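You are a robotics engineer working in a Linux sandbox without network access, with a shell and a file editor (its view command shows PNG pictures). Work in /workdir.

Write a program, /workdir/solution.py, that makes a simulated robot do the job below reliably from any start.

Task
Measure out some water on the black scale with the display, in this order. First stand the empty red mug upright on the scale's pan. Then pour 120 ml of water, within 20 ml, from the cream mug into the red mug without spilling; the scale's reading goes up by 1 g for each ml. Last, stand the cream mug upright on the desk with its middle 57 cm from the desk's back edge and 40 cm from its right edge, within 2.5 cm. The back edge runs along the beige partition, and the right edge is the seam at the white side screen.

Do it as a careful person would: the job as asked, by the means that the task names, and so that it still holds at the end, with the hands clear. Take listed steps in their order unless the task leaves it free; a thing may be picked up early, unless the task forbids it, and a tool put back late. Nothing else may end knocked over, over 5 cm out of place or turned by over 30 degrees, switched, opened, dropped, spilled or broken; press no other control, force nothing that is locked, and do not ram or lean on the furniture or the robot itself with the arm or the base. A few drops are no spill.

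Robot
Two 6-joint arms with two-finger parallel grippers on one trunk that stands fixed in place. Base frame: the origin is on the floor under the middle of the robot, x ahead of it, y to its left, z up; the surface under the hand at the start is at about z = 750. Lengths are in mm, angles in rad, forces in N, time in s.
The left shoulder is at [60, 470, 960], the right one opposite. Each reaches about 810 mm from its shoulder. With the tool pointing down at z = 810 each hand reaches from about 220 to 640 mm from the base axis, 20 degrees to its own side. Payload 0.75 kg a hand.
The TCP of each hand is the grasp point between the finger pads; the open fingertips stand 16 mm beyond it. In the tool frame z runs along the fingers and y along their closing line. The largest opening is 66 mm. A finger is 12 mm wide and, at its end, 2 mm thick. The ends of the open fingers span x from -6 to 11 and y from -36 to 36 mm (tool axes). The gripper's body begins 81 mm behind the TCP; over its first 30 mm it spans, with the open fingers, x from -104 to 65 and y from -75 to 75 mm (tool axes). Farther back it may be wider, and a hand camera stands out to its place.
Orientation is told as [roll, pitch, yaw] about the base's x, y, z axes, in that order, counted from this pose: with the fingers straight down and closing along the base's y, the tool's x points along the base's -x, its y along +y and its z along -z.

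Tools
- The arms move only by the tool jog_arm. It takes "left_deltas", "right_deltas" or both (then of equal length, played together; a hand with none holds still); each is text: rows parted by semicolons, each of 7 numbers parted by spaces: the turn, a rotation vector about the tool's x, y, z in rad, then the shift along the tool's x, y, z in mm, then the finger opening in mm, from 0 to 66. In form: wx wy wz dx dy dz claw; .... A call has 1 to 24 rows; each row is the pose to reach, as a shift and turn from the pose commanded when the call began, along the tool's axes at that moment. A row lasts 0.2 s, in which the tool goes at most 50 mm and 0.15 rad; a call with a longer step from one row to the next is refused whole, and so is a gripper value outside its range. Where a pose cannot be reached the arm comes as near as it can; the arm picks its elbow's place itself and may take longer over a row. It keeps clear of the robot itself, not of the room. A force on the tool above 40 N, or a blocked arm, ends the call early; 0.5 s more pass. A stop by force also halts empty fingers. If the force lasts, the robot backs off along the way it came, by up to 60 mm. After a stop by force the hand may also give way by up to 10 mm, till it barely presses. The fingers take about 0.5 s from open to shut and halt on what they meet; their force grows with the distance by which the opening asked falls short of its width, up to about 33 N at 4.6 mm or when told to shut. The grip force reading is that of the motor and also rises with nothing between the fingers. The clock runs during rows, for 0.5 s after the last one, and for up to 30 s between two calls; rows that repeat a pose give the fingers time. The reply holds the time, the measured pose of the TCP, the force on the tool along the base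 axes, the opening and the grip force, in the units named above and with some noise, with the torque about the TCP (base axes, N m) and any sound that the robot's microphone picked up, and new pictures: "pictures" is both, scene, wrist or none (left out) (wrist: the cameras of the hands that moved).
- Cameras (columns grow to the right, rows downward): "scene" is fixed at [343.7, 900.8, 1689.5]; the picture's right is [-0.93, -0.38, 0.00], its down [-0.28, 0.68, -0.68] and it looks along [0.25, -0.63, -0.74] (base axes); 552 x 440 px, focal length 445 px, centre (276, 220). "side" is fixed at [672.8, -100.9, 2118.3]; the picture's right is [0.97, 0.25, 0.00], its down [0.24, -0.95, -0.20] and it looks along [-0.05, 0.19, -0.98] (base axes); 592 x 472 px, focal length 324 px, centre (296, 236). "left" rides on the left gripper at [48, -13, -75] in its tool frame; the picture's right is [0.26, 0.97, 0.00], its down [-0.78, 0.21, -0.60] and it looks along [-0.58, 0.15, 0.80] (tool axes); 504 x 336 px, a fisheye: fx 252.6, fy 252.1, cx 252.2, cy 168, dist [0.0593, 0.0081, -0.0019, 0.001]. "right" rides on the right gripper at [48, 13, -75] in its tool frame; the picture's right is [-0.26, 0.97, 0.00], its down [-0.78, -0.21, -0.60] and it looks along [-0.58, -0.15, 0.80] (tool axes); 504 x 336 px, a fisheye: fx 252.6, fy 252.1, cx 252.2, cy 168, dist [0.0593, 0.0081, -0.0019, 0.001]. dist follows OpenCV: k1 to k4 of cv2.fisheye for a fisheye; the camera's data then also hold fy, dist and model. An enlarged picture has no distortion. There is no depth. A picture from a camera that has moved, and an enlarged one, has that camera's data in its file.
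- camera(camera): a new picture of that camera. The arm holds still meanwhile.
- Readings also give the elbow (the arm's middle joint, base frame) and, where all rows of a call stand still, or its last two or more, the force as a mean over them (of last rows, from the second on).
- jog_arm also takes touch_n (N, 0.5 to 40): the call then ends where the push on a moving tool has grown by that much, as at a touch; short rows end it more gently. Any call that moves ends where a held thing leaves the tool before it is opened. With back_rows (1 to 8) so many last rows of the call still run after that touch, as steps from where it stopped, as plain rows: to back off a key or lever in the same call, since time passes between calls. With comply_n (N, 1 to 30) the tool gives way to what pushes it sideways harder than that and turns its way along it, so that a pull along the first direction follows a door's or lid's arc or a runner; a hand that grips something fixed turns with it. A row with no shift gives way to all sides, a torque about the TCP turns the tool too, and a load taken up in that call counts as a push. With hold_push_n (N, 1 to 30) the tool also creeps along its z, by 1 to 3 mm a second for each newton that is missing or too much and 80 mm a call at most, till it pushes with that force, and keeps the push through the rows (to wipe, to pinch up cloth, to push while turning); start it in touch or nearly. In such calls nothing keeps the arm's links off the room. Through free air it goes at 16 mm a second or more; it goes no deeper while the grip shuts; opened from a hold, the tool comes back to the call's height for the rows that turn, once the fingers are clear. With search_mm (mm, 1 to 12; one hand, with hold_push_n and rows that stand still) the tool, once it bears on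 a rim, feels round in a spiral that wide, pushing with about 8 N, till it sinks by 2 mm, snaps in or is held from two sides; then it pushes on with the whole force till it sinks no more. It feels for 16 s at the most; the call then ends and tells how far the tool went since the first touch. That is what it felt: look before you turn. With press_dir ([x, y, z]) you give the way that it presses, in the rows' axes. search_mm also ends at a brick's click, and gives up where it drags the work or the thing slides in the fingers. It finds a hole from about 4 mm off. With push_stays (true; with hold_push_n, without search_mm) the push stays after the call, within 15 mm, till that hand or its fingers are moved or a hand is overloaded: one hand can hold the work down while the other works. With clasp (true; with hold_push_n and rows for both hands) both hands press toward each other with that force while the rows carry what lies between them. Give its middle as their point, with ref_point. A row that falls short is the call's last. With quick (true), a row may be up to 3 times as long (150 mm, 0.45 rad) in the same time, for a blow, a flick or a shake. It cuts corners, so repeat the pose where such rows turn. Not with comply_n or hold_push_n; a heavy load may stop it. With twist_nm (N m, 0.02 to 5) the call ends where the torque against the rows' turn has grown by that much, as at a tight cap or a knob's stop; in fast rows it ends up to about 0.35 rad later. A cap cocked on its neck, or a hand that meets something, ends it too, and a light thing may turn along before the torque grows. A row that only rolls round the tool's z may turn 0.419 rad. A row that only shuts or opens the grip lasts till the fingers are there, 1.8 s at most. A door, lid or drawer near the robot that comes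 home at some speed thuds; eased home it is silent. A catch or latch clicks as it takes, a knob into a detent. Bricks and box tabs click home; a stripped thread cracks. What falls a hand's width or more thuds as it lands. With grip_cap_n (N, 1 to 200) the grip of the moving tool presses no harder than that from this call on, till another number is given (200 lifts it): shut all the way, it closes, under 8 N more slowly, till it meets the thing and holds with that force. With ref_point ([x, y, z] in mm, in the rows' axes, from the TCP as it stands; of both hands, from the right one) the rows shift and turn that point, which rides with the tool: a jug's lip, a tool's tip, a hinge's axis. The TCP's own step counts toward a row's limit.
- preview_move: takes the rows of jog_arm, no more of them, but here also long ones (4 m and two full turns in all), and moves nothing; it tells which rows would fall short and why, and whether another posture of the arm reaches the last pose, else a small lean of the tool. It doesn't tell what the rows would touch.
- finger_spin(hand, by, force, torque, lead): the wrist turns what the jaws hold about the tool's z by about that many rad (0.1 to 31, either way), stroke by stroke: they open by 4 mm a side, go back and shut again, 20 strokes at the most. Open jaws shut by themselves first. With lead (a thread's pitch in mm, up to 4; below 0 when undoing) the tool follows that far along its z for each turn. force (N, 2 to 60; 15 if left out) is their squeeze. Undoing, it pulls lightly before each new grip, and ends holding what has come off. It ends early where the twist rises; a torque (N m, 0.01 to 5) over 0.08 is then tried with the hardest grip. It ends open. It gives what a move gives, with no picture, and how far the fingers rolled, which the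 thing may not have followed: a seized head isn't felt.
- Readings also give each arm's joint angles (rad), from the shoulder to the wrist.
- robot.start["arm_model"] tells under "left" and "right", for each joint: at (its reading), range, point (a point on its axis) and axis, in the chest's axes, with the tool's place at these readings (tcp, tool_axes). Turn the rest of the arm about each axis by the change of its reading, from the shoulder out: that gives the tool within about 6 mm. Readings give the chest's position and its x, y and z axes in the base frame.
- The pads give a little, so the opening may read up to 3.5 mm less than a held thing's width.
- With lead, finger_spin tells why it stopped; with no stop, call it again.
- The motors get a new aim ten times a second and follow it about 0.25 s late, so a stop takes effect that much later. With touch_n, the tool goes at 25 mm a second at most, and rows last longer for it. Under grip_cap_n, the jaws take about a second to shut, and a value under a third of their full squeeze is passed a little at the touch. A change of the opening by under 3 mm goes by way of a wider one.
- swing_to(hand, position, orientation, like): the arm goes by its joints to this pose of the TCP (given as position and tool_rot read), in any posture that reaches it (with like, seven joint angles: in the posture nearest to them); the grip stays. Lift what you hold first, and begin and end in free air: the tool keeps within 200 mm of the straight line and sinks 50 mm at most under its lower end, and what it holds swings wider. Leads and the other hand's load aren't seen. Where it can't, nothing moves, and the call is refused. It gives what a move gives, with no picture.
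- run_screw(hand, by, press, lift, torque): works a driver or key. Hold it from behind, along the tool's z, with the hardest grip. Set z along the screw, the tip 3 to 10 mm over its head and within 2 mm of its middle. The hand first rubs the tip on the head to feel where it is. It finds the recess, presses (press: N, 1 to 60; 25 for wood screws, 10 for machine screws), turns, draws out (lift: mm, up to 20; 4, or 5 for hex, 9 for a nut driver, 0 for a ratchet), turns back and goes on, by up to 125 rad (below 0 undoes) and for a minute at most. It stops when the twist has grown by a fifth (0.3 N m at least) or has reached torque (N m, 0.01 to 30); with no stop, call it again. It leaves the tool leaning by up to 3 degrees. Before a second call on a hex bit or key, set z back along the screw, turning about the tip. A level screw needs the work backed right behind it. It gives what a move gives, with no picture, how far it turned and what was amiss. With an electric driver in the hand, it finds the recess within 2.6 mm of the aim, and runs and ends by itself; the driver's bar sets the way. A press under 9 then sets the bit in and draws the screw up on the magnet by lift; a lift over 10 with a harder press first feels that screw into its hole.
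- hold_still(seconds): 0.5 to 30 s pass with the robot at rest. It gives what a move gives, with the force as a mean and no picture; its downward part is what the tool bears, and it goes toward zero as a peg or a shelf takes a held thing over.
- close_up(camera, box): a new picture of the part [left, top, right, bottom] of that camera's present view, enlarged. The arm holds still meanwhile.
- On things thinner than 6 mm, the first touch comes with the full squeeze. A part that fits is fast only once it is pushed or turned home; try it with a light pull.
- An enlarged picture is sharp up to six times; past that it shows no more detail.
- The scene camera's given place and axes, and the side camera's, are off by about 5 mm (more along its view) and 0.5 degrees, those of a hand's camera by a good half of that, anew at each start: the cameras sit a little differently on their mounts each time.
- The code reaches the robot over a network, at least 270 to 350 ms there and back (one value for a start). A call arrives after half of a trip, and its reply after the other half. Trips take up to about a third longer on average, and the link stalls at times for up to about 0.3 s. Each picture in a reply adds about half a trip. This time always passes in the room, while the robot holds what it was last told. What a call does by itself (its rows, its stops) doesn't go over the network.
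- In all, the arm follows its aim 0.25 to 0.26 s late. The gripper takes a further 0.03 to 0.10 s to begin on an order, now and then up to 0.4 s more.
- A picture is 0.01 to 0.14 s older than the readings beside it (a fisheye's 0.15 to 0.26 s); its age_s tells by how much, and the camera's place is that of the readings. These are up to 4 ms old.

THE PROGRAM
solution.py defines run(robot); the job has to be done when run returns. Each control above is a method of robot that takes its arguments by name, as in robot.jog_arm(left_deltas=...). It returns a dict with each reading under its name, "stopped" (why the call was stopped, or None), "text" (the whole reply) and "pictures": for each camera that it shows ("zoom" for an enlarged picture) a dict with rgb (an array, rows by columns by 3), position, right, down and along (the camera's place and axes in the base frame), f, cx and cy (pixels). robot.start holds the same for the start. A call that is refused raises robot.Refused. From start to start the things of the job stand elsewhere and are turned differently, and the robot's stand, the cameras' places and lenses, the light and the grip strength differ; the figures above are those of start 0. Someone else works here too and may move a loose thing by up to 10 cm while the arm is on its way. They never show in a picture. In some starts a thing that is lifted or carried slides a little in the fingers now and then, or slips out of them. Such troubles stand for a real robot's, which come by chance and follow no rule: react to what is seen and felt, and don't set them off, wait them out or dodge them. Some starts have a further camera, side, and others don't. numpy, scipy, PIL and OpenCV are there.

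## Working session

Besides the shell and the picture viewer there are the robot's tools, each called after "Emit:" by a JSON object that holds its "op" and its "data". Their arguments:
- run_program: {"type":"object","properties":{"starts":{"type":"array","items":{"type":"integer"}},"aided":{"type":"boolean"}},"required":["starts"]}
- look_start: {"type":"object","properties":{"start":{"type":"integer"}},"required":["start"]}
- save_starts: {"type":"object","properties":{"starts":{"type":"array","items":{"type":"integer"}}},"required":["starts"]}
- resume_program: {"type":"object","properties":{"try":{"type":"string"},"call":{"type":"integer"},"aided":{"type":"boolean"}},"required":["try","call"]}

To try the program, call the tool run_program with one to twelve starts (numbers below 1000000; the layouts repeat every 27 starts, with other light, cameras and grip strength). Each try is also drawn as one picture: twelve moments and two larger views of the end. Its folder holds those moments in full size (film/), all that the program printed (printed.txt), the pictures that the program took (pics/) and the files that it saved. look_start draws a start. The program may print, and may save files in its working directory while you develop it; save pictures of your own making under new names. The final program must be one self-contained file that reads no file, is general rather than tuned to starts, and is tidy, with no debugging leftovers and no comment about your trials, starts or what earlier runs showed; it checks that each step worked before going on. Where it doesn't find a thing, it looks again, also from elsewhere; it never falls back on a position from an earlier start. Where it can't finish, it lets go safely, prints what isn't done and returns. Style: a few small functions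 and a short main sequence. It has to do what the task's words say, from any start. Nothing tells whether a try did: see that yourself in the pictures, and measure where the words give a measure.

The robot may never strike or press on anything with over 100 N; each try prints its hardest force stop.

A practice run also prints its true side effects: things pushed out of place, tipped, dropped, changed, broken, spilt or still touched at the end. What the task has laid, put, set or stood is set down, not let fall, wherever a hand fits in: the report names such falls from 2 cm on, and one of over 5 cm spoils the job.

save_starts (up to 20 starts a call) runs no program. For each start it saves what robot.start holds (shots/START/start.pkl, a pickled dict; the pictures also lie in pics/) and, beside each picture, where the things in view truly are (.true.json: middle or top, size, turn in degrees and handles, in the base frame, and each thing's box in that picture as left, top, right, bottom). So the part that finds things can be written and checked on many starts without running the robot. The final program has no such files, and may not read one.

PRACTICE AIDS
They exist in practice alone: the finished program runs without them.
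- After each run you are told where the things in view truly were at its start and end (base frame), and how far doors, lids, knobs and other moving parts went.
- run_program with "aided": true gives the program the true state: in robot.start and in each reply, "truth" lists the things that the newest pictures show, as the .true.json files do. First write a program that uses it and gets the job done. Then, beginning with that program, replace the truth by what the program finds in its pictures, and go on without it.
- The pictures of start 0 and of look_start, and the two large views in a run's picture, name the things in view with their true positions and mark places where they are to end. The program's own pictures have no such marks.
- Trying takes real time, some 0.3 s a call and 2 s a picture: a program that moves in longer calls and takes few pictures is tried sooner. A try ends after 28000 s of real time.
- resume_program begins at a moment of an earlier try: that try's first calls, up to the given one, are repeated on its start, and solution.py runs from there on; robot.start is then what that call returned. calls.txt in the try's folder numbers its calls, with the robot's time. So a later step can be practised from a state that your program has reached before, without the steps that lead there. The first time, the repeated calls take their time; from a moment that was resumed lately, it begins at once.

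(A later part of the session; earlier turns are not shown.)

View /workdir/runs/033_start110/film.png

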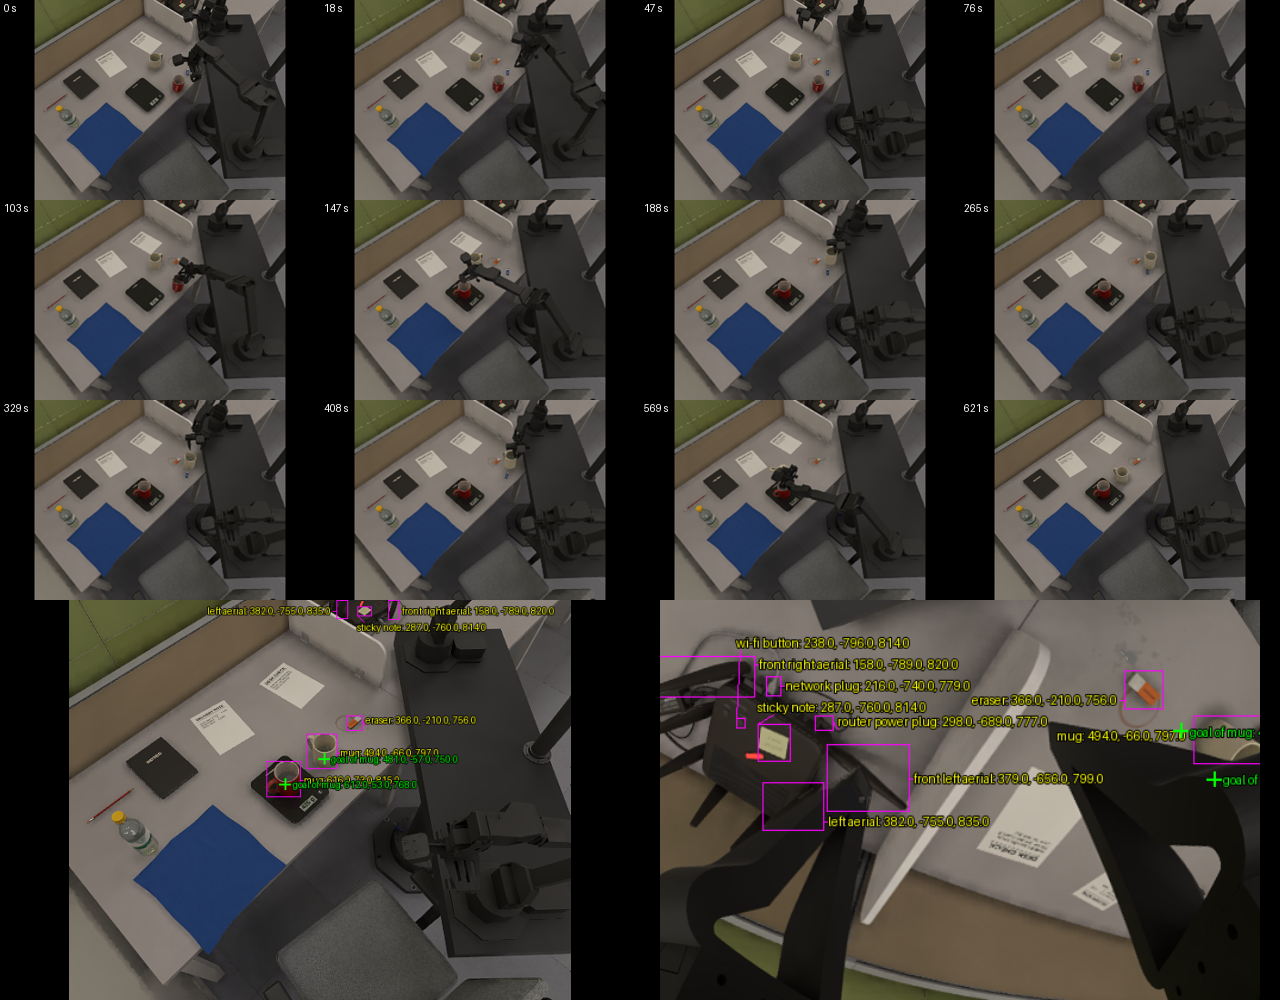

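```bash
cd /workdir; ls; cat build.sh; cat src/a_head.py src/f_job.py src/g_main.py
```

```text
build.sh
dev
held
old
pics
runs
shots
solution.py
src
start0
tmp
#!/bin/sh
cd /workdir
if [ "$1" = final ]; then cat src/[a-g]_*.py > solution.py
else cat src/[a-g]_*.py dev/rec.py dev/trace.py > solution.py; for x in "$@"; do echo "$x" >> solution.py; done; fi
python -c "import ast;ast.parse(open('/workdir/solution.py').read())"
"""Stand the red mug on the scale, pour 120 ml into it from the cream mug, and set the cream mug down at its mark.

Lengths are in mm, angles in rad, and places are in the robot's base frame.
"""
import collections
import contextlib
import copy
import itertools

import cv2
import numpy as np
from scipy.ndimage import gaussian_filter1d, maximum_filter, uniform_filter1d
from scipy.spatial.distance import cdist
from scipy.spatial.transform import Rotation

AMOUNT, AMOUNT_SLACK = 120, 20
FROM_BACK, FROM_RIGHT, MARK_SLACK = 570.0, 400.0, 25.0
DESK_Z, SCALE_Z = 750.0, 768.0
MUG_R, MUG_H, WALL_R, HANDLE_R = 39.0, 95.0, 37.0, 77.0
EMPTY_MASS, FULL_MASS, POURED_MASS = 0.3, 0.55, 0.43
SCALE_HALF, DISPLAY_HALF = np.array([110.0, 85.0]), np.array([12.0, 30.0])
PAN_AT, DISPLAY_AT = np.array([18.0, 0.0, 0.0]), np.array([-86.5, 0.0, 0.0])
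SCREEN_LENGTH, SCREEN_H = 505.0, 200.0
PLATFORM_X, PLATFORM_Z = 165.0, 835.0
X, Y, Z = np.eye(3)
DOWN = np.diag([-1.0, 1.0, -1.0])
CUBE = np.array(list(itertools.product((-1.0, 1.0), repeat=3)))
DEG = np.pi / 180


class Failure(Exception):
    """The job cannot be finished."""


class Mishap(Failure):
    """Something went amiss that another try may mend."""


# ---------------------------------------------------------------- geometry

def norm(v):
    return np.linalg.norm(v, axis=-1)


def unit(v):
    return v / (norm(v)[..., None] + 1e-12)


def turn(vector):
    return Rotation.from_rotvec(vector).as_matrix()


def turn_of(matrix):
    return Rotation.from_matrix(matrix).as_rotvec()


def spin(axis, angle):
    c, s = np.cos(angle), np.sin(angle)
    return np.array([[c, 0, s], [0, 1, 0], [-s, 0, c]] if axis is Y else [[c, -s, 0], [s, c, 0], [0, 0, 1]])


def compose(pose, local):
    return pose[0] + pose[1] @ local[0], pose[1] @ local[1]


def between(start, end, share):
    return start[0] + share * (end[0] - start[0]), turn(share * turn_of(end[1] @ start[1].T)) @ start[1]


def heading(angle):
    return np.stack([np.cos(angle), np.sin(angle), np.zeros_like(angle, float)], -1)


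def azimuth(v):
    return np.arctan2(v[..., 1], v[..., 0])


def wrap(angle):
    return (angle + np.pi) % (2 * np.pi) - np.pi


def grid(*axes):
    return np.stack(np.meshgrid(*axes, indexing='ij'), -1).astype(float)



# ---------------------------------------------------------------- the job

ML_PER_DEGREE, FIRST_FLOW, ENOUGH, TRIES = 5.8, 48.0, AMOUNT - 12, 8
WORKSPACE, MUG_MIDDLE = np.array([480, 100, DESK_Z]), (HANDLE_R - MUG_R) / 4


def spread_out(ranked, count):
    """The best few of some ranked poses, no two of them near each other."""
    poses = []
    for _, pose in ranked:
        if len(poses) < count and all(norm(pose[0] - other[0]) > 80 for other in poses):
            poses.append(pose)
    return poses


def short_of(flow):
    """A tilt, in degrees, that is safely short of this one, at which water flows."""
    return max(flow - 20, 34)


def burst(flow, top):
    """Rows (tilt, reach, gap) of one pour: briskly past the tilt at which water begins to flow, so that it does not
    run down the wall; then with the lip going forward as the stream thins; and back, briskly at first."""
    near, brisk = np.interp(top - flow, [6, 20], [6, -5]), min(flow + 7, top - 2)
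    tilts = np.r_[np.linspace(short_of(flow), brisk, int((brisk - short_of(flow)) / 7.5) + 2)[1:],
                  np.linspace(brisk, top, int((top - brisk) / 3.3) + 2)[1:]]
    reaches = np.interp(tilts, [short_of(flow), brisk, max(top - 5, brisk), top], [0, near, near, near + 2])
    far = 12.5 + near / 2
    return ([(tilt, reach, 10) for tilt, reach in zip(tilts, reaches)]
            + [(top, reach, 10) for reach in np.linspace(near + 4, far, 5)] + [(top - 6, far + 1, 11)]
            + list(np.linspace((top - 12, far + 1, 12), (short_of(top), 0, 14), 6)))


class Job:
    def __init__(self, robot):
        self.robot, self.arms = robot, [Arm(robot, side) for side in SHOULDER]
        self.sight = Sight(robot, self.arms)
        self.plan = Planner(self.sight)
        self.scale, self.red, self.cream = self.sight.things
        self.origin, self.setbacks, self.tare, self.poured, self.reached = None, 0, None, 0, None

    def other(self, arm):
        return self.arms[arm is self.arms[0]]

    # ---- looking

    def middle(self):
        return np.mean([thing.p for thing in self.sight.known] or [WORKSPACE], axis=0) + 40 * Z

    def calibrate(self, arm):
        """Looks at the things from two sides, which tells how this arm truly stands; gives its views."""
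        views, outwards = [], azimuth(self.middle() - SHOULDER[arm.side])
        for swing, distance, height in ((0.4, 100, 1080), (-0.4, 280, 1040), (0, 200, 1120), (0.7, 300, 1100)):
            arm.travel(*arm.vantages(self.middle(), outwards + swing, distance, height)[0][1])
            view = self.sight.look(arm, first=True)[-1]
            views += [view] * (sum(view in seen for seen in self.sight.seen.values()) >= 2)
            if len(views) == 2:
                return views
        raise Mishap(f'the {arm.side} hand does not see the things')

    def glances(self, arm, target, facing, distance, height):
        """Views of a place from up to three vantages, one at a time."""
        for pose in spread_out(arm.vantages(target, facing, distance, height), 3):
            arm.travel(*pose)
            yield self.sight.look(arm)[-1]

    def survey(self):
        sight, desk, (left, right) = self.sight, self.sight.desk, self.arms
        for arm in self.arms:
            arm.park()
        views = sight.look(first=True) + self.calibrate(left)
        for thing in sight.things:
            if thing not in sight.known:
                self.locate(thing)
        for view in self.glances(left, self.scale.at([450, -250, 0]), azimuth(self.scale.R[:, 0]) - 0.3, 450, 1120):
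            views = sight.renewed(views + [view])
            if desk.find_back(views, self.scale) > 15 and desk.find_screen(views) > 0.5:
                break
        else:
            raise Failure("the desk's back edge is not to be seen")
        left.park()
        views += self.calibrate(right)
        seam = desk.at([-SCREEN_LENGTH - 70, 0, 0])
        views += [sight.take(camera, seam + CUBE * [150, 150, 0]) for camera in sight.fixed]
        for view in self.glances(right, seam, azimuth(desk.R[:, 0]), 100, 1080):
            views = sight.renewed(views + [view])
            if desk.find_back(views, self.scale) and desk.find_screen(views) and desk.find_seam(views) > 2:
                break
        else:
            raise Failure("the seam at the desk's right edge is not to be seen")
        sight.fit_desk(views)
        right.park()

    def locate(self, thing, *arms):
        """Looks at everything; if this thing is not seen, looks for it from elsewhere with a free hand."""
        self.sight.look(*arms)
        for arm in self.arms:
            if not self.sight.seen[thing] and not any(mug.holder is arm for mug in self.sight.held()):
                outwards = azimuth(self.middle() - SHOULDER[arm.side])
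                any(self.sight.seen[thing] for _ in self.glances(arm, self.middle(), outwards, 250, 1120))
                arm.park()
        if not self.sight.seen[thing]:
            raise Mishap(f'the {thing.name} is not to be seen')

    # ---- handling a mug

    def fetch(self, mug, onward):
        """Picks a mug up in the way that best suits what comes next, whose table onward gives."""
        for _ in range(6):
            later = onward()
            later = relative(later) if later.min() < np.inf else later
            costs = self.plan.picking(mug) + later
            if costs.min() > RELAY_COST and self.relay(mug, later, costs.min()):
                continue
            if costs.min() == np.inf:
                raise Failure(f'there is no way to take the {mug.name}')
            row, column = np.unravel_index(np.argmin(costs), costs.shape)
            hold, grip = self.plan.holds[row], azimuth(mug.R[:, 0]) + ANGLES[column]
            if self.reach_for(mug, hold, grip):
                return self.take(mug, hold.arm, *compose((mug.p, spin(Z, grip)), hold.pose))
        raise Mishap(f'the {mug.name} does not stay where it is seen')

    def reach_for(self, mug, hold, grip):
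        """Brings the hand over a mug's rim, looking twice on the way; tells whether the mug is still in its place."""
        arm, was = hold.arm, mug.at(HANDLE_R * X)
        self.other(arm).park()
        arm.travel(*self.plan.hovering(mug, hold, grip))
        self.locate(mug, arm)
        if norm(mug.at(HANDLE_R * X) - was) < 25:
            p, R = compose((mug.p + ABOVE * Z, spin(Z, grip)), hold.pose)
            go = arm.move if norm(arm.pose()[0] - p) < 140 else arm.travel
            go(p, R)
            self.sight.look(arm)
        return norm(mug.at(HANDLE_R * X) - was) < 25

    def take(self, mug, arm, p, R):
        arm.opening = 36
        arm.settle(p + 42 * Z, R)
        arm.move(p, R, speed=60, learn=0)
        arm.grip(0)
        if not 2.5 < arm.gap < 15:
            raise Mishap(f'the fingers missed the rim of the {mug.name}')
        self.origin, self.setbacks = (mug.p, mug.R), 0
        mug.note_hold(arm)
        self.lift(mug, p, R)
        self.check_bite(mug)

    def lift(self, mug, p, R):
        """Lifts a mug a little; one that is too far out for the shoulder is first drawn nearer along the desk."""
        arm = mug.holder
        too_far = min((moments(arm.side, arm.joints, mug.mass)[1] - SURE_MOMENT) * 450, 70)
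        if too_far > 5:
            arm.load, p = mug.mass / 4, p + too_far * unit((SHOULDER[arm.side] - p) * [1, 1, 0])
            arm.move(p, R, speed=30, learn=0)
        arm.load = mug.mass
        arm.move(p + LIFT * Z, R, speed=50)

    def check_hold(self, mug, *helpers):
        """Sees how a mug lies in the fingers now."""
        self.sight.look(mug.holder, *helpers)
        if mug.holder.gap < 2.5 or not self.sight.seen[mug]:
            raise Mishap(f'the {mug.name} is not in the hand as it should be')

    def check_bite(self, mug, *helpers, least=5):
        """Sees, besides, that the TCP is still at least this far below its rim."""
        self.check_hold(mug, *helpers)
        arm = mug.holder
        if (forward(arm.side, arm.joints + arm.offsets)[0] - mug.p) @ mug.R[:, 2] > MUG_H - least:
            raise Mishap(f'the {mug.name} is sliding out of the fingers')

    def carry(self, mug, pose):
        for way in self.plan.route(mug, pose):
            p, R = compose(way, mug.hold)
            now = mug.holder.pose()
            if norm(p - now[0]) + 100 * norm(turn_of(R @ now[1].T)) > 12:
                mug.holder.move(p, R, speed=90)

    def put(self, mug, place, wish=0, middle=0.0):
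        """Stands the held mug on the place that this function gives; middle is that far towards its handle."""
        arm = mug.holder
        for _ in range(4):
            foot = place()
            costs = self.plan.standing(mug, arm, mug.hold, foot, False) + self.plan.handle_room(mug, foot) + wish
            if costs.min() == np.inf:
                raise Mishap(f'the {arm.side} hand cannot set the {mug.name} down at {foot.round()}')
            R = spin(Z, ANGLES[np.argmin(costs)])
            self.carry(mug, (foot - middle * R[:, 0] + LIFT * Z, R))
            self.check_hold(mug)
            if norm((mug.at(middle * X) - place())[:2]) < 20:
                self.set_down(mug, place() - middle * R[:, 0], R)
                return self.locate(mug, arm)
        raise Mishap(f'the {mug.name} does not get to its place')

    def set_down(self, mug, foot, R):
        """Lowers the held mug till it stands, lets the surface take its weight, and lets go."""
        arm = mug.holder
        arm.settle(*compose((foot + 12 * Z, R), mug.hold), speed=50)
        with contextlib.suppress(Mishap):
            for load in (arm.load, 0.0):
                arm.load = load
                arm.move(*compose((foot - 2 * Z, R), mug.hold), speed=25, learn=0)
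        mug.stand(foot, R)
        self.let_go(arm)

    def let_go(self, arm):
        arm.load = 0.0
        arm.grip(36)
        p, R = arm.pose()
        arm.move(*arm.raised(p, R, p[2] + ABOVE), speed=70, learn=0)
        arm.grip(WIDE)

    def refuge(self, mug, below, upright):
        """A place for a held mug whose way back is barred: the nearest free spot, and at last the one right below."""
        spots = list(self.plan.free_spots(mug, self.sight.look()))
        if self.setbacks > 3 and below[2] == DESK_Z:
            spots.append(below)
        spots = [spot for spot in spots if self.plan.room(spot + SHELL @ upright.T, mug) > 10 and (
            spot is below or strain(mug.holder.side, *compose((spot, upright), mug.hold)) < np.inf)]
        return min(spots, key=lambda spot: norm(spot - below), default=self.origin[0])

    def put_back(self, mug):
        """Stands the held mug about where it was taken from. If it is gone, notes where it may have landed."""
        mug.holder.grip(0)
        mug.ride()
        foot = np.r_[mug.p[:2], self.scale.ground(mug.p)]
        upright = spin(Z, azimuth(mug.R[:, 0] + np.cross(mug.R[:, 1], Z)))
        if mug.holder.gap < 2.5:
            return mug.stand(foot, upright)
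        self.setbacks += 1
        if self.setbacks > 1:
            self.origin = self.refuge(mug, foot, upright), upright
        if self.setbacks > 1 or norm(foot - self.origin[0]) > 75 or foot[2] > self.origin[0][2] + 5:
            foot, upright = self.origin
            self.carry(mug, (foot + 20 * Z, upright))
        self.set_down(mug, foot, upright)

    def recover(self):
        """Empties the hands and takes them clear."""
        for arm in self.arms:
            if not any(mug.holder is arm for mug in self.sight.held()):
                if arm.opening < WIDE:
                    self.let_go(arm)
                arm.park()
        for mug in self.sight.held():
            self.put_back(mug)
            self.recover()

    def persist(self, step):
        for attempt in range(1, TRIES + 1):
            try:
                if attempt > 1:
                    self.recover()
                return step()
            except Mishap as mishap:
                if attempt == TRIES:
                    raise
                print(f'Trying again, since {mishap}.')

    def relay(self, mug, later, direct):
        """Stands a mug where it can be taken better, if that is worth it; tells whether it did."""
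        picking, options = self.plan.picking(mug), []
        spots = self.plan.free_spots(mug, self.sight.look())
        reach = np.max([norm(spots - shoulder) for shoulder in SHOULDER.values()], axis=0) + 0.2 * norm(spots - mug.p)
        for spot in spots[np.argsort(reach)[:10]]:
            wish = (self.plan.stands(mug, spot, True) + later[:, :, None]).min((0, 1))
            putting = self.plan.putting(mug, spot, wish)
            options.append(((picking + putting).min(), spot, wish, putting))
        cost, spot, wish, putting = min(options, key=lambda option: option[0], default=[np.inf] * 4)
        if not cost + RELAY_COST / 2 < direct:
            return False
        self.fetch(mug, lambda: putting)
        self.put(mug, lambda: spot, relative(wish).clip(0, RELAY_COST))
        return True

    # ---- the steps

    def on_pan(self):
        offset = (self.red.p - self.scale.at(PAN_AT)) @ self.scale.R
        return np.abs(offset[:2]).max() < 33 and abs(offset[2]) < 5

    def stand_red(self):
        plan, red = self.plan, self.red
        self.locate(red)
        if self.on_pan():
            return
        pan = self.scale.at(PAN_AT)
        shoulder = min(SHOULDER.values(), key=lambda shoulder: norm(shoulder - pan))
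        nearer = unit((shoulder - pan) * [1, 1, 0]) * np.interp(norm((shoulder - pan)[:2]), [590, 670], [0, 24])
        fetching = (plan.picking(self.cream) + plan.free_lip).min(1).clip(0, RELAY_COST)
        serving = (plan.serving(pan + nearer) + fetching[:, None]).min(0)
        wish = relative((serving + apart_from_handle(ANGLES[:, None] - ANGLES, 70)).min(1)).clip(0, RELAY_COST)
        self.fetch(red, lambda: plan.putting(red, self.scale.at(PAN_AT) + nearer, wish))
        self.put(red, lambda: self.scale.at(PAN_AT) + nearer, wish)
        if not self.on_pan():
            raise Mishap('the red mug does not stand on the pan')

    def clear_of_red_handle(self):
        return apart_from_handle(ANGLES - azimuth(self.red.R[:, 0]), 70)

    def weigh(self, watcher, outlooks):
        """The scale's reading once it is steady; the free hand moves on to other outlooks if it cannot be read."""
        readings = []
        for _ in range(10):
            self.robot.hold_still(seconds=1.0)
            readings.append(self.sight.grams([watcher]))
            if readings[-1] is None and outlooks:
                watcher.travel(*outlooks.pop(0))
                self.sight.look(watcher)
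            elif len(readings) > 1 and None not in readings[-2:] and abs(readings[-1] - readings[-2]) <= 2:
                return readings[-1]
        raise Mishap('the display cannot be read')

    def flow_tilt(self):
        """The tilt, in degrees, from which on water flows."""
        return self.reached or FIRST_FLOW + self.poured / ML_PER_DEGREE

    def pouring_poses(self, back, rows):
        arm, hold = self.cream.holder, pouring_hold(self.cream.hold)
        middling, *poses = (compose(tilted(self.red.p, back, *row), hold) for row in [[55], *rows])
        return arm.spared(poses) if arm.overloaded(middling, POURED_MASS) else poses

    def ready(self, back, watcher):
        """Brings the cream mug's lip over the red mug, tilted short of flowing, and sees that it is there."""
        arm, rows = self.cream.holder, [[short_of(self.flow_tilt())]]
        for _ in range(3):
            was = self.red.p
            arm.settle(*self.pouring_poses(back, rows)[0], speed=60)
            self.check_bite(self.cream, watcher, least=-2)
            if not self.sight.seen[self.red] or not self.on_pan() or norm(self.red.p - was) > 25:
                raise Mishap('the red mug is no longer where it was')
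            (p, R), now = self.pouring_poses(back, rows)[0], arm.pose()
            if norm(now[0] - p) < 6 and norm(turn_of(now[1] @ R.T)) < 4 * DEG:
                return

    def tip(self, back, watcher):
        """One pour, to a tilt that should about give what is missing; notes the tilt that it surely reached."""
        arm, flow = self.cream.holder, self.flow_tilt()
        top = flow + min((AMOUNT - self.poured) / ML_PER_DEGREE, 19)
        path, steepest = arm.solve(self.pouring_poses(back, burst(flow, top))), self.pouring_poses(back, [[top]])[0][1]
        self.reached = None
        arm.follow(path, learn=0)
        self.check_hold(self.cream, watcher)
        self.reached = min(np.arccos((steepest @ self.cream.hold[1].T)[2, 2]) / DEG, top)

    def withdraw(self, back):
        """Rights the cream mug beside the red one; first swings it nearer by the wrist if the shoulder needs that."""
        arm = self.cream.holder
        self.other(arm).park()
        if arm.overloaded(arm.pose(), arm.load):
            arm.swing(55 * DEG * np.sign(np.cross(arm.pose()[1][:, 2], heading(back))[2]))
        arm.move(*compose(beside(self.red.p, back, arm), pouring_hold(self.cream.hold)), speed=50)

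    def measure_out(self, back):
        """Pours and weighs by turns till the amount is there; leaves the cream mug upright beside the red one."""
        cream, arm, watcher = self.cream, self.cream.holder, self.other(self.cream.holder)
        outlooks = spread_out(self.plan.outlooks(watcher, back), 4)
        if outlooks:
            watcher.travel(*outlooks.pop(0))
        self.check_bite(cream, watcher)
        arm.move(*compose(beside(self.red.p, back, arm), pouring_hold(cream.hold)), speed=80)
        try:
            grams = self.weigh(watcher, outlooks)
            self.tare = self.tare or grams
            self.poured = grams - self.tare
            for _ in range(TRIES):
                if self.poured >= ENOUGH or self.flow_tilt() > 95:
                    break
                self.ready(back, watcher)
                self.tip(back, watcher)
                self.poured = self.weigh(watcher, outlooks) - self.tare
                arm.load = cream.mass = FULL_MASS - self.poured / 1000
        finally:
            self.withdraw(back)

    def pour(self):
        plan, red, cream = self.plan, self.red, self.cream
        self.stand_red()
        if self.poured >= ENOUGH:
            return
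        self.fetch(cream, lambda: (plan.serving(red.p) + self.clear_of_red_handle()).min(1)[:, None] + plan.free_lip)
        costs = plan.pouring(cream.holder, cream.hold, red.p) + self.clear_of_red_handle()
        if costs.min() == np.inf:
            raise Mishap('the red mug cannot be reached with this hold')
        back = ANGLES[np.argmin(costs)]
        p, R = plan.waiting(back)
        self.carry(cream, (p, R @ spin(Z, -back_of(cream.hold))))
        self.measure_out(back)

    def off_mark(self):
        return norm(self.cream.at(MUG_MIDDLE * X) - self.sight.mark())

    def set_aside(self):
        cream, mark = self.cream, self.sight.mark
        if not cream.holder:
            self.locate(cream)
            self.fetch(cream, lambda: self.plan.putting(cream, mark()))
        self.put(cream, mark, middle=MUG_MIDDLE)
        if self.off_mark() > 0.4 * MARK_SLACK:
            raise Mishap('the cream mug does not stand on its mark')

    def report(self):
        """Looks at the result, and prints for each part of the job whether it is done."""
        self.sight.look()
        standing = {mug: mug in self.sight.known and not mug.holder for mug in (self.red, self.cream)}
        parts = {'standing the red mug on the scale': standing[self.red] and self.on_pan(),
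                 f'pouring {AMOUNT} ml ({self.poured} ml weighed)': abs(self.poured - AMOUNT) <= AMOUNT_SLACK,
                 'standing the cream mug on its mark': standing[self.cream] and self.off_mark() < MARK_SLACK}
        for part, done in parts.items():
            print(f'{"Done" if done else "Not done"}: {part}.')


def run(robot):
    job = Job(robot)
    try:
        for step in (job.survey, job.stand_red, job.pour, job.set_aside):
            job.persist(step)
    except Failure as failure:
        print(f'Giving up, since {failure}.')
    with contextlib.suppress(Failure):
        job.persist(job.recover)
    job.report()
```

```bash
cd /workdir; cat src/e_plan.py src/d_sight.py
```

```text
# ---------------------------------------------------------------- planning

RELAY_COST = 9.0
Hold = collections.namedtuple('Hold', 'arm pose settled lean side')
ANGLES = np.arange(36) * 10 * DEG
SUMS = (np.arange(36)[:, None] + np.arange(36)) % 36
BITE, ABOVE, LIFT = 22.0, 60.0, 37.0
HAND_SLICES = ((16, (-6, 6), 21, 2), (-15, (-10, 12), 34, 2), (-48, (-15, 18), 47, 3),
               (-81, (-104, 65), 75, 6), (-140, (-104, 75), 75, 6), (-200, (-60, 60), 60, 4))
HAND = np.concatenate([grid(np.linspace(*span, count), np.linspace(-half, half, count), [z]).reshape(-1, 3)
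                       for z, span, half, count in HAND_SLICES])
SHELL = np.concatenate([MUG_R * heading(ANGLES[::2]) + height * Z for height in (0, 32, 64, MUG_H)]
                       + [[(55, 0, 25), (72, 0, 45), (HANDLE_R, 0, 66), (62, 0, 88)]])


def pinch(lean, side, bite=BITE):
    """The pose of a tool that pinches a mug's rim on the mug's x, which is on the tool's left (side 1) or right."""
    return np.array([WALL_R, -side * (4 + 6 * np.tan(lean)), MUG_H - bite]), tool(-side * np.pi / 2, lean)


def hold_of(arm, lean, side):
    """A way to hold a mug, with the pose that it settles to once lifted, as the wall wedges leaning fingers out."""
    return Hold(arm, pinch(lean, side), pinch(0.82 * lean, side, BITE - 16 * lean ** 2), lean, side)


def back_of(hold):
    """The azimuth of a held mug's back; the lip that it pours over is opposite, and lies towards the wrist."""
    grip = azimuth(hold[0])
    return grip + 0.7 * np.arcsin(hold[1][:, 2] @ heading(grip + np.pi / 2))


def pouring_hold(hold):
    """The pose of the tool that holds a mug, in the mug's axes turned to have x towards its back."""
    return compose((np.zeros(3), spin(Z, -back_of(hold))), hold)


def tilted(red, back, degrees, reach=0, gap=14):
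    """The pose of a mug that pours, its x towards this azimuth, with its lip so far beyond the red mug's middle."""
    tilt = degrees * DEG
    R = spin(Z, back) @ spin(Y, -tilt)
    rise = gap + max(min((MUG_R + reach) / np.tan(tilt), MUG_H * np.cos(tilt)), 0)
    return red - reach * heading(back) + (MUG_H + rise) * Z - R @ [-MUG_R, 0, MUG_H], R


def beside(red, back, arm):
    """The upright pose from which the pouring mug begins to tilt; near enough to the shoulder to be raised there."""
    offset = (2 * MUG_R + 26) * heading(back)
    inwards = (SHOULDER[arm.side] - red - offset) * [1, 1, 0]
    drawn = offset + np.clip(norm(inwards) - 545, 0, 130) * unit(inwards)
    return red + max(norm(drawn), norm(offset)) * unit(drawn) + 70 * Z, spin(Z, back)


def crowding(gap):
    return np.inf if gap < 4 else max(2 - gap / 15, 0) ** 2


def apart_from_handle(angle, least):
    """The cost of a direction that lies this far from a handle's."""
    spare = np.abs(wrap(angle)) - least * DEG
    return np.where(spare < 0, np.inf, np.clip(1 - spare / 0.5, 0, 1))


def relative(costs):
    return costs - costs.min() if costs.min() < np.inf else np.zeros_like(costs)


class Planner:
    """Rates ways to handle a mug. Its tables run over holds and over the angle from the handle round to the grip."""

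    def __init__(self, sight):
        self.sight = sight
        self.holds = [hold_of(arm, lean, side) for arm in sight.arms.values()
                      for lean in DEG * np.array([0, 15, 30, 38, 45]) for side in (1, -1)]
        self.free_lip = np.array([apart_from_handle(ANGLES + back_of(hold.settled) + np.pi, 60) for hold in self.holds])

    def room(self, points, mug):
        """The least gap between points and the furniture or the standing mugs other than this one."""
        desk = (points - self.sight.desk.p) @ self.sight.desk.R
        gaps = [np.maximum(points[:, 0] - PLATFORM_X, points[:, 2] - PLATFORM_Z),
                np.max([np.abs(desk[:, 1]) - 25, -SCREEN_LENGTH - 10 - desk[:, 0], desk[:, 2] - SCREEN_H], axis=0)]
        for other in (self.sight.red, self.sight.cream):
            if other is not mug and not other.holder:
                x, y, z = ((points - other.p) @ other.R).T
                flat = np.minimum(np.hypot(x, y) - MUG_R, np.hypot(x - x.clip(0, HANDLE_R - 7), y) - 7)
                gaps.append(np.maximum(flat, z - MUG_H))
        return np.min(gaps)

    def cost(self, arm, hold, load, poses, ignored):
        """How awkward and how tight it is to hold a mug in these poses."""
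        tools = [compose(pose, hold) for pose in poses]
        total = np.inf if joint_path(arm.side, tools, 1.6) is None else 0
        for pose, (p, R) in zip(poses, tools):
            total += strain(arm.side, p, R, load, pose[0] + pose[1][:, 2] * MUG_H / 2)
            if total == np.inf:
                return total
            twist = wrap(azimuth(R[:, 1]) - np.pi / 2 - azimuth(p - SHOULDER[arm.side]))
            total += twist ** 4 / 3 + crowding(self.room(p + HAND @ R.T, ignored))
        return total / len(poses)

    def standing(self, mug, arm, hold, foot, lifting):
        """Costs of lifting a mug at this place or of lowering it there, by the azimuth of the hold's x."""
        load, rises = (0.8 * mug.mass, (0, ABOVE)) if lifting else (0.5 * mug.mass, (0, LIFT))
        return np.array([self.cost(arm, hold, load, [(foot + rise * Z, spin(Z, angle)) for rise in rises], mug)
                         for angle in ANGLES])

    def handle_room(self, mug, foot):
        """Costs of a mug's standing at this place, by its handle's azimuth."""
        return np.array([crowding(self.room(foot + SHELL @ spin(Z, handle).T, mug)) for handle in ANGLES])

    def pouring(self, arm, hold, red):
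        """Costs of pouring into a mug at this place, by the azimuth of the cream mug's back."""
        def poses(back):
            tilts = [tilted(red, back, degrees) for degrees in (34, 50, 67, 85)]
            return [beside(red, back, arm), between(beside(red, back, arm), tilts[0], 0.5), *tilts]

        def detour(back):
            way = np.linspace(self.sight.cream.p, beside(red, back, arm)[0], 12) - red
            return 1 - np.cos(back - azimuth(way[0])) + 3 * (norm(way[1:, :2]).min() < 2 * MUG_R)

        return np.array([self.cost(arm, pouring_hold(hold), POURED_MASS, poses(back), self.sight.red) + detour(back)
                         for back in ANGLES])

    def stands(self, mug, foot, lifting):
        """The table for a mug that is lifted at this place or lowered there, by its handle's azimuth as well."""
        table = np.array([self.standing(mug, hold.arm, hold.pose if lifting else hold.settled, foot, lifting)
                          + 6 * lifting * hold.lean ** 4 for hold in self.holds])
        behind = np.array([wrap(-hold.side * ANGLES) for hold in self.holds])
        spare = np.where(behind > 0, behind - 0.6 * np.array([[hold.lean] for hold in self.holds]), -behind) - 45 * DEG
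        return table[:, SUMS] + np.where(spare < 0, np.inf, np.clip(1 - spare / 0.4, 0, 1))[:, :, None]

    def picking(self, mug):
        return self.stands(mug, mug.p, True)[:, :, round(azimuth(mug.R[:, 0]) / ANGLES[1]) % 36]

    def putting(self, mug, foot, wish=0):
        return (self.stands(mug, foot, False) + self.handle_room(mug, foot) + wish).min(2)

    def serving(self, red):
        """Costs of pouring and of setting the mug aside afterwards, by hold and by the azimuth of the back."""
        aside = self.putting(self.sight.cream, self.sight.mark()).min(1).clip(0, RELAY_COST)
        return np.array([self.pouring(hold.arm, hold.settled, red) for hold in self.holds]) + aside[:, None]

    def free_spots(self, mug, views):
        """Places on plain, bare desk, well away from the scale and the mark."""
        desk, scale = self.sight.desk, self.sight.scale
        spots = desk.at(grid(np.arange(-660, -300, 30), np.arange(100, 800, 30), [0]).reshape(-1, 3))
        discs = spots[:, None] + np.concatenate([radius * heading(ANGLES[::2]) for radius in (12, 26, 40, 54)])
        bare = np.zeros(len(spots), bool)
        for view in views:
            light, yellow, red = (view.read(channel, discs) for channel in (LIGHT, YELLOW, RED))
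            bare |= (light.min(1) > 0.55) & (np.ptp(light, axis=1) < 0.3) & (np.abs([yellow, red]).max((0, 2)) < 0.09)
        return spots[bare & ~scale.covers(discs).any(1) & (norm(spots - self.sight.mark()) > 70)]

    def route(self, mug, end):
        """A way for a held mug to this pose, as the mug's poses: round what is in the way, else over it. It is low,
        but leaves the mug room to slide down in the fingers without catching on the scale."""
        def fares(way):
            """How much worse the way gets than its ends: in room, in the elbow's stretch and in the shoulder's load."""
            poses = [between(a, b, share) for a, b in zip([start, *way], way) for share in np.linspace(0, 1, 8)]
            tools = [compose(pose, mug.hold) for pose in poses]
            path = joint_path(mug.holder.side, tools, 2.0)
            if path is None:
                return -np.inf
            gaps = [self.room(np.r_[p + SHELL @ R.T, q + HAND @ S.T], mug) for (p, R), (q, S) in zip(poses, tools)]
            loads = [moments(mug.holder.side, joints, mug.mass)[1] for joints in path]
            margins = np.c_[gaps, np.array(path)[:, 2], np.negative(loads)].clip(max=[18, 0.95, -SURE_MOMENT])
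            return (margins.min(0) - margins[[0, -1]].min(0)) @ [1, 50, 50]

        mug.ride()
        start, across = (mug.p, mug.R), np.cross(Z, unit((end[0] - mug.p) * [1, 1, 0]))
        middle, ways = between(start, end, 0.5), []
        for least, swerve in itertools.product((0, SCALE_Z + MUG_H + 22), (0, 40, -40, 80, -80, 130, -130)):
            stops = [start, *[(middle[0] + swerve * across, middle[1])] * (swerve != 0), end]
            track = np.concatenate([np.linspace(a[0], b[0], 8) for a, b in zip(stops, stops[1:])])
            height = max(least, LIFT + max(self.sight.scale.ground(p) for p in track))
            ways.append([(np.r_[p[:2], height], R) for p, R in stops] + [end])
        return max(ways, key=lambda way: min(fares(way), -2))

    def hovering(self, mug, hold, grip):
        """A pose above a grip, drawn back so that the hand's camera sees the whole mug."""
        p, R = compose((mug.p + ABOVE * Z, spin(Z, grip)), hold.pose)
        backs = np.outer(np.linspace(30 + ABOVE * np.tan(hold.lean), 0, 4), heading(grip + hold.side * np.pi / 2))
        return p + next((back for back in backs if strain(hold.arm.side, p + back, R) < np.inf), 0), R

    def waiting(self, back):
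        """The pose in which the held cream mug waits for the pouring: low over the bare desk, if the arm bears it."""
        cream = self.sight.cream
        p, R = beside(self.sight.red.p, back, cream.holder)
        low = np.r_[(p + self.sight.scale.way_off(p))[:2], DESK_Z + LIFT]
        return p if cream.holder.overloaded(compose((low, R), pouring_hold(cream.hold)), cream.mass) else low, R

    def outlooks(self, arm, back):
        """Poses from which the free hand sees the display and both mugs, clear of the pouring; the best first."""
        sight, display, red = self.sight, self.sight.scale.at(DISPLAY_AT), self.sight.red.p
        poses = [beside(red, back, sight.cream.holder), *(tilted(red, back, degrees) for degrees in (40, 60, 85)),
                 self.waiting(back)]
        tools = [compose(pose, pouring_hold(sight.cream.hold)) for pose in poses]
        swept = [np.r_[p + SHELL @ R.T, q + HAND @ S.T] for (p, R), (q, S) in zip(poses, tools)]
        target, found = (display + sight.red.at(Z * MUG_H)) / 2, []
        for height in (950, 1030, 1110):
            for cost, (p, R) in arm.vantages(target, azimuth(target - SHOULDER[arm.side]), 200, height):
                hand = p + HAND @ R.T
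                if cdist(hand, np.concatenate(swept)).min() > 90 and self.room(hand, None) > 60:
                    line = np.linspace(display, p + R @ [48, 0, -75], 30)
                    hidden = self.room(line, None) < 25 or cdist(line, swept[1]).min() < 35
                    found.append((cost + 6 * hidden, (p, R)))
        return sorted(found, key=lambda entry: entry[0])


# ---------------------------------------------------------------- looking

FIXED_ERROR, HAND_ERROR = [6, 6, 8, 0.009, 0.009, 0.009], [3, 3, 3, 0.005, 0.005, 0.005]
JOINT_ERROR, PLAY = [0.04, 0.02, 0.04, 0.08, 0.04, 0.07], np.array([0.003, 0.004, 0.004, 0.012, 0.008, 0.008])
ERRORS = {'scene': FIXED_ERROR, 'side': FIXED_ERROR, 'desk': [20, 20, 0.1, 1e-4, 1e-4, 0.03],
          'left': HAND_ERROR, 'left joints': JOINT_ERROR, 'left play': PLAY,
          'right': HAND_ERROR, 'right joints': JOINT_ERROR, 'right play': PLAY}
PART = {name: slice(6 * i, 6 * i + 6) for i, name in enumerate(ERRORS)}
POSTURE_ERROR = [1.0, 1.0, 1.0, 0.003, 0.003, 0.003]


class Sight:
    """Finds the things; learns from each look how far the cameras, the arms' joints and the desk are off."""

    def __init__(self, robot, arms):
        self.robot, self.arms = robot, {arm.side: arm for arm in arms}
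        self.fixed = [camera for camera in ('scene', 'side') if camera in robot.start['pictures']]
        self.errors, self.covariance = np.zeros(6 * len(ERRORS)), np.diag(np.ravel(list(ERRORS.values())) ** 2)
        for arm in arms:
            arm.offsets, arm.play = (self.errors[PART[arm.side + part]] for part in (' joints', ' play'))
        self.things = [Scale(), Mug('red mug', EMPTY_MASS), Mug('cream mug', FULL_MASS)]
        self.scale, self.red, self.cream = self.things
        self.desk, self.known, self.seen, self.white, self.whole = Desk(), [], {}, {}, dict(robot.start['pictures'])

    def unlearn(self, name, spread):
        """Makes one kind of error independent of the others, and this uncertain."""
        part = PART[name]
        self.covariance[part] = self.covariance[:, part] = 0
        self.covariance[part, part] = np.diag(np.square(spread))

    def linked(self, body, pose_at, spread):
        """Gives a body the pose that the errors imply, and notes how it depends on them."""
        body.place(*pose_at(self.errors), spread)
        moved = [pose_at(self.errors + step) for step in 1e-4 * np.eye(len(self.errors))]
        body.links = np.array([np.r_[p - body.p, turn_of(R @ body.R.T)] for p, R in moved]).T / 1e-4
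        return body

    def view(self, camera, picture, joints=None):
        """A view of a picture just taken, or of an earlier one that was taken at these joint angles."""
        def pose_at(errors):
            shift, twist = errors[PART[camera]].reshape(2, 3)
            if camera in self.fixed:
                return picture['position'] + shift, turn(twist)
            p0, R0 = forward(camera, joints)
            p, R = forward(camera, joints + errors[PART[camera + ' joints']] + fresh * errors[PART[camera + ' play']])
            return p + R @ (R0.T @ (picture['position'] - p0) + shift), R @ turn(twist) @ R0.T

        fresh = joints is None
        joints = self.arms[camera].joints if camera in self.arms and fresh else joints
        spread = EXACT if camera in self.fixed else np.multiply(POSTURE_ERROR, 1 if fresh else 2)
        mount = self.linked(Body(Z, np.eye(3), EXACT), pose_at, spread)
        view = View(picture, self.white.setdefault(camera, white_of(picture)), mount)
        view.camera, view.joints = camera, joints
        return view

    def take(self, camera, around=None):
        """A new view; with points given, an enlarged one that shows them, if the camera can."""
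        if camera in self.arms:
            self.arms[camera].note(self.robot.hold_still(seconds=0.5))
        if around is None:
            self.whole[camera] = self.robot.camera(camera=camera)['pictures'][camera]
            return self.view(camera, self.whole[camera])
        pixels = self.view(camera, self.whole[camera]).project(around)
        size = np.array(self.whole[camera]['rgb'].shape[1::-1])
        low, high = pixels.min(0).clip(0, size - 40), pixels.max(0).clip(40, size)
        box = [int(value) for value in (*low, *np.maximum(high, low + 40))]
        return self.view(camera, self.robot.close_up(camera=camera, box=box)['pictures']['zoom'])

    def track(self, thing, views):
        """Finds a thing where it was or elsewhere on the desk; gives the views that agree on it."""
        places = grid(np.arange(140, 860, 6), np.arange(-520, 680, 6), [DESK_Z]).reshape(-1, 3)
        if thing is self.scale or self.scale in self.known:
            places[:, 2] += (SCALE_Z - DESK_Z) * (thing is self.scale or self.scale.covers(places))
        finds = []
        for view in views:
            trials = [fitted(thing, thing.p, thing.R, view)] if thing in self.known else []
            if not any(trial.share > 0.6 for trial in trials):
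                trials += [fitted(thing, *pose, view) for pose in thing.candidates(view, places)]
            finds += [(trial, view) for trial in trials if trial.share > 0.3]

        def backing(find):
            return {view: trial.share for trial, view in sorted(finds, key=lambda other: other[0].share)
                    if norm(trial.p - find[0].p) < 20}

        def merit(find):
            nearness = 1 + 2 * (norm(find[0].p - find[1].mount.p) < 200)
            return sum(backing(find).values()) + 0.2 * nearness * find[0].share

        best = max(finds, key=merit, default=None)
        if best is None or sum(backing(best).values()) < 0.5:
            return []
        thing.place(best[0].p, best[0].R, thing.spread)
        self.known = list(dict.fromkeys([*self.known, thing]))
        return list(backing(best))

    def follow(self, mug, views):
        """Finds a held mug in all views at once, also if it has slipped; gives the views that agree on it."""
        finds = []
        for pose in mug.slips():
            trial, copies = copy.copy(mug), [copy.copy(view) for view in views]
            trial.place(*pose, HELD)
            for view in copies:
                view.mount = Body(view.mount.p, view.mount.R, LOOSE if view.camera in self.arms else EXACT)
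            shares = adjust([(trial, view) for view in copies], [trial] + [view.mount for view in copies])[0]
            moved = norm(trial.at(60 * Z) - mug.at(60 * Z)) + norm(trial.R[:, 2] - mug.R[:, 2]) / DEG
            finds.append((shares.sum() - moved / 250, trial, shares))
        _, best, shares = max(finds, key=lambda find: find[0])
        if shares.max() > 0.25:
            mug.place(best.p, best.R, HELD)
        return [view for view, share in zip(views, shares) if share > 0.25]

    def held(self):
        return [mug for mug in (self.red, self.cream) if mug.holder]

    def learn(self, pairs):
        """Fits things and cameras together, and takes over what that tells about the errors."""
        bodies = list(dict.fromkeys(body for thing, view in pairs for body in (thing, view.mount)))
        links = np.concatenate([getattr(body, 'links', np.zeros((6, len(self.errors)))) for body in bodies])
        before = links @ self.covariance @ links.T + spreads(bodies)
        shares, after = adjust(pairs, bodies, before)
        gain = self.covariance @ links.T @ np.linalg.inv(before)
        change = gain @ np.concatenate([body.drift() for body in bodies])
        self.errors += change
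        self.covariance += np.diag((0.05 * change) ** 2) - gain @ (before - after) @ gain.T
        return shares

    def look(self, *arms, first=False):
        """Finds all things anew with the fixed cameras and these arms' ones; at first, these need aiming."""
        for arm in arms:
            arm.play[:] = 0
            self.unlearn(arm.side + ' play', PLAY * (1 + 5 * arm.load))
        for mug in self.held():
            mug.ride()
        around = None if first else np.concatenate([thing.p + 160 * CUBE for thing in self.things])
        views = [self.take(camera, around) for camera in self.fixed] + [self.take(arm.side) for arm in arms]
        for mug in self.held():
            mug.ride()
        for view in views[1:] if first and self.known else []:
            aim(view, self.known, (2.5 if view.camera in self.fixed else 11) * DEG)
            adjust([(thing, view) for thing in self.known], [view.mount], np.diag([10, 10, 10, 0.1, 0.1, 0.1]) ** 2)
        for thing in self.things:
            find = self.follow if thing in self.held() else self.track
            self.seen[thing] = find(thing, views if self.known or not first else views[:1])
        pairs = [(thing, view) for thing in self.things for view in self.seen[thing]]
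        if any(first or view.camera in self.arms for _, view in pairs):
            self.learn(pairs)
        elif pairs:
            adjust(pairs, [thing for thing in self.things if self.seen[thing]])
        for mug in (self.red, self.cream):
            if mug.holder:
                mug.note_hold(mug.holder)
            elif self.seen[mug]:
                mug.find_handle(self.seen[mug])
        return views

    def renewed(self, views):
        return [self.view(view.camera, view.picture, view.joints) for view in views]

    def fit_desk(self, views):
        """Fits the desk's edges; from here on the fixed cameras and the desk count as known."""
        p, R = self.desk.p, self.desk.R
        self.linked(self.desk, lambda errors: (p + errors[PART['desk']][:3], turn(errors[PART['desk']][3:]) @ R), EXACT)
        self.learn([(self.desk, view) for view in self.renewed(views)])
        for camera in self.fixed:
            self.unlearn(camera, np.zeros(6))

    def mark(self):
        """Where the cream mug is to end."""
        return self.desk.at([-FROM_BACK, FROM_RIGHT, 0])

    def grams(self, arms):
        """What the scale shows to the first camera that sees it clearly; None if none does."""
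        for camera in [arm.side for arm in arms] + self.fixed:
            view = self.take(camera, self.scale.at(DISPLAY_AT + CUBE * [40, 55, 0]))
            value, match = fitted(self.scale, self.scale.p, self.scale.R, view).display(view)
            if match > 0.8:
                return value
        return None
```

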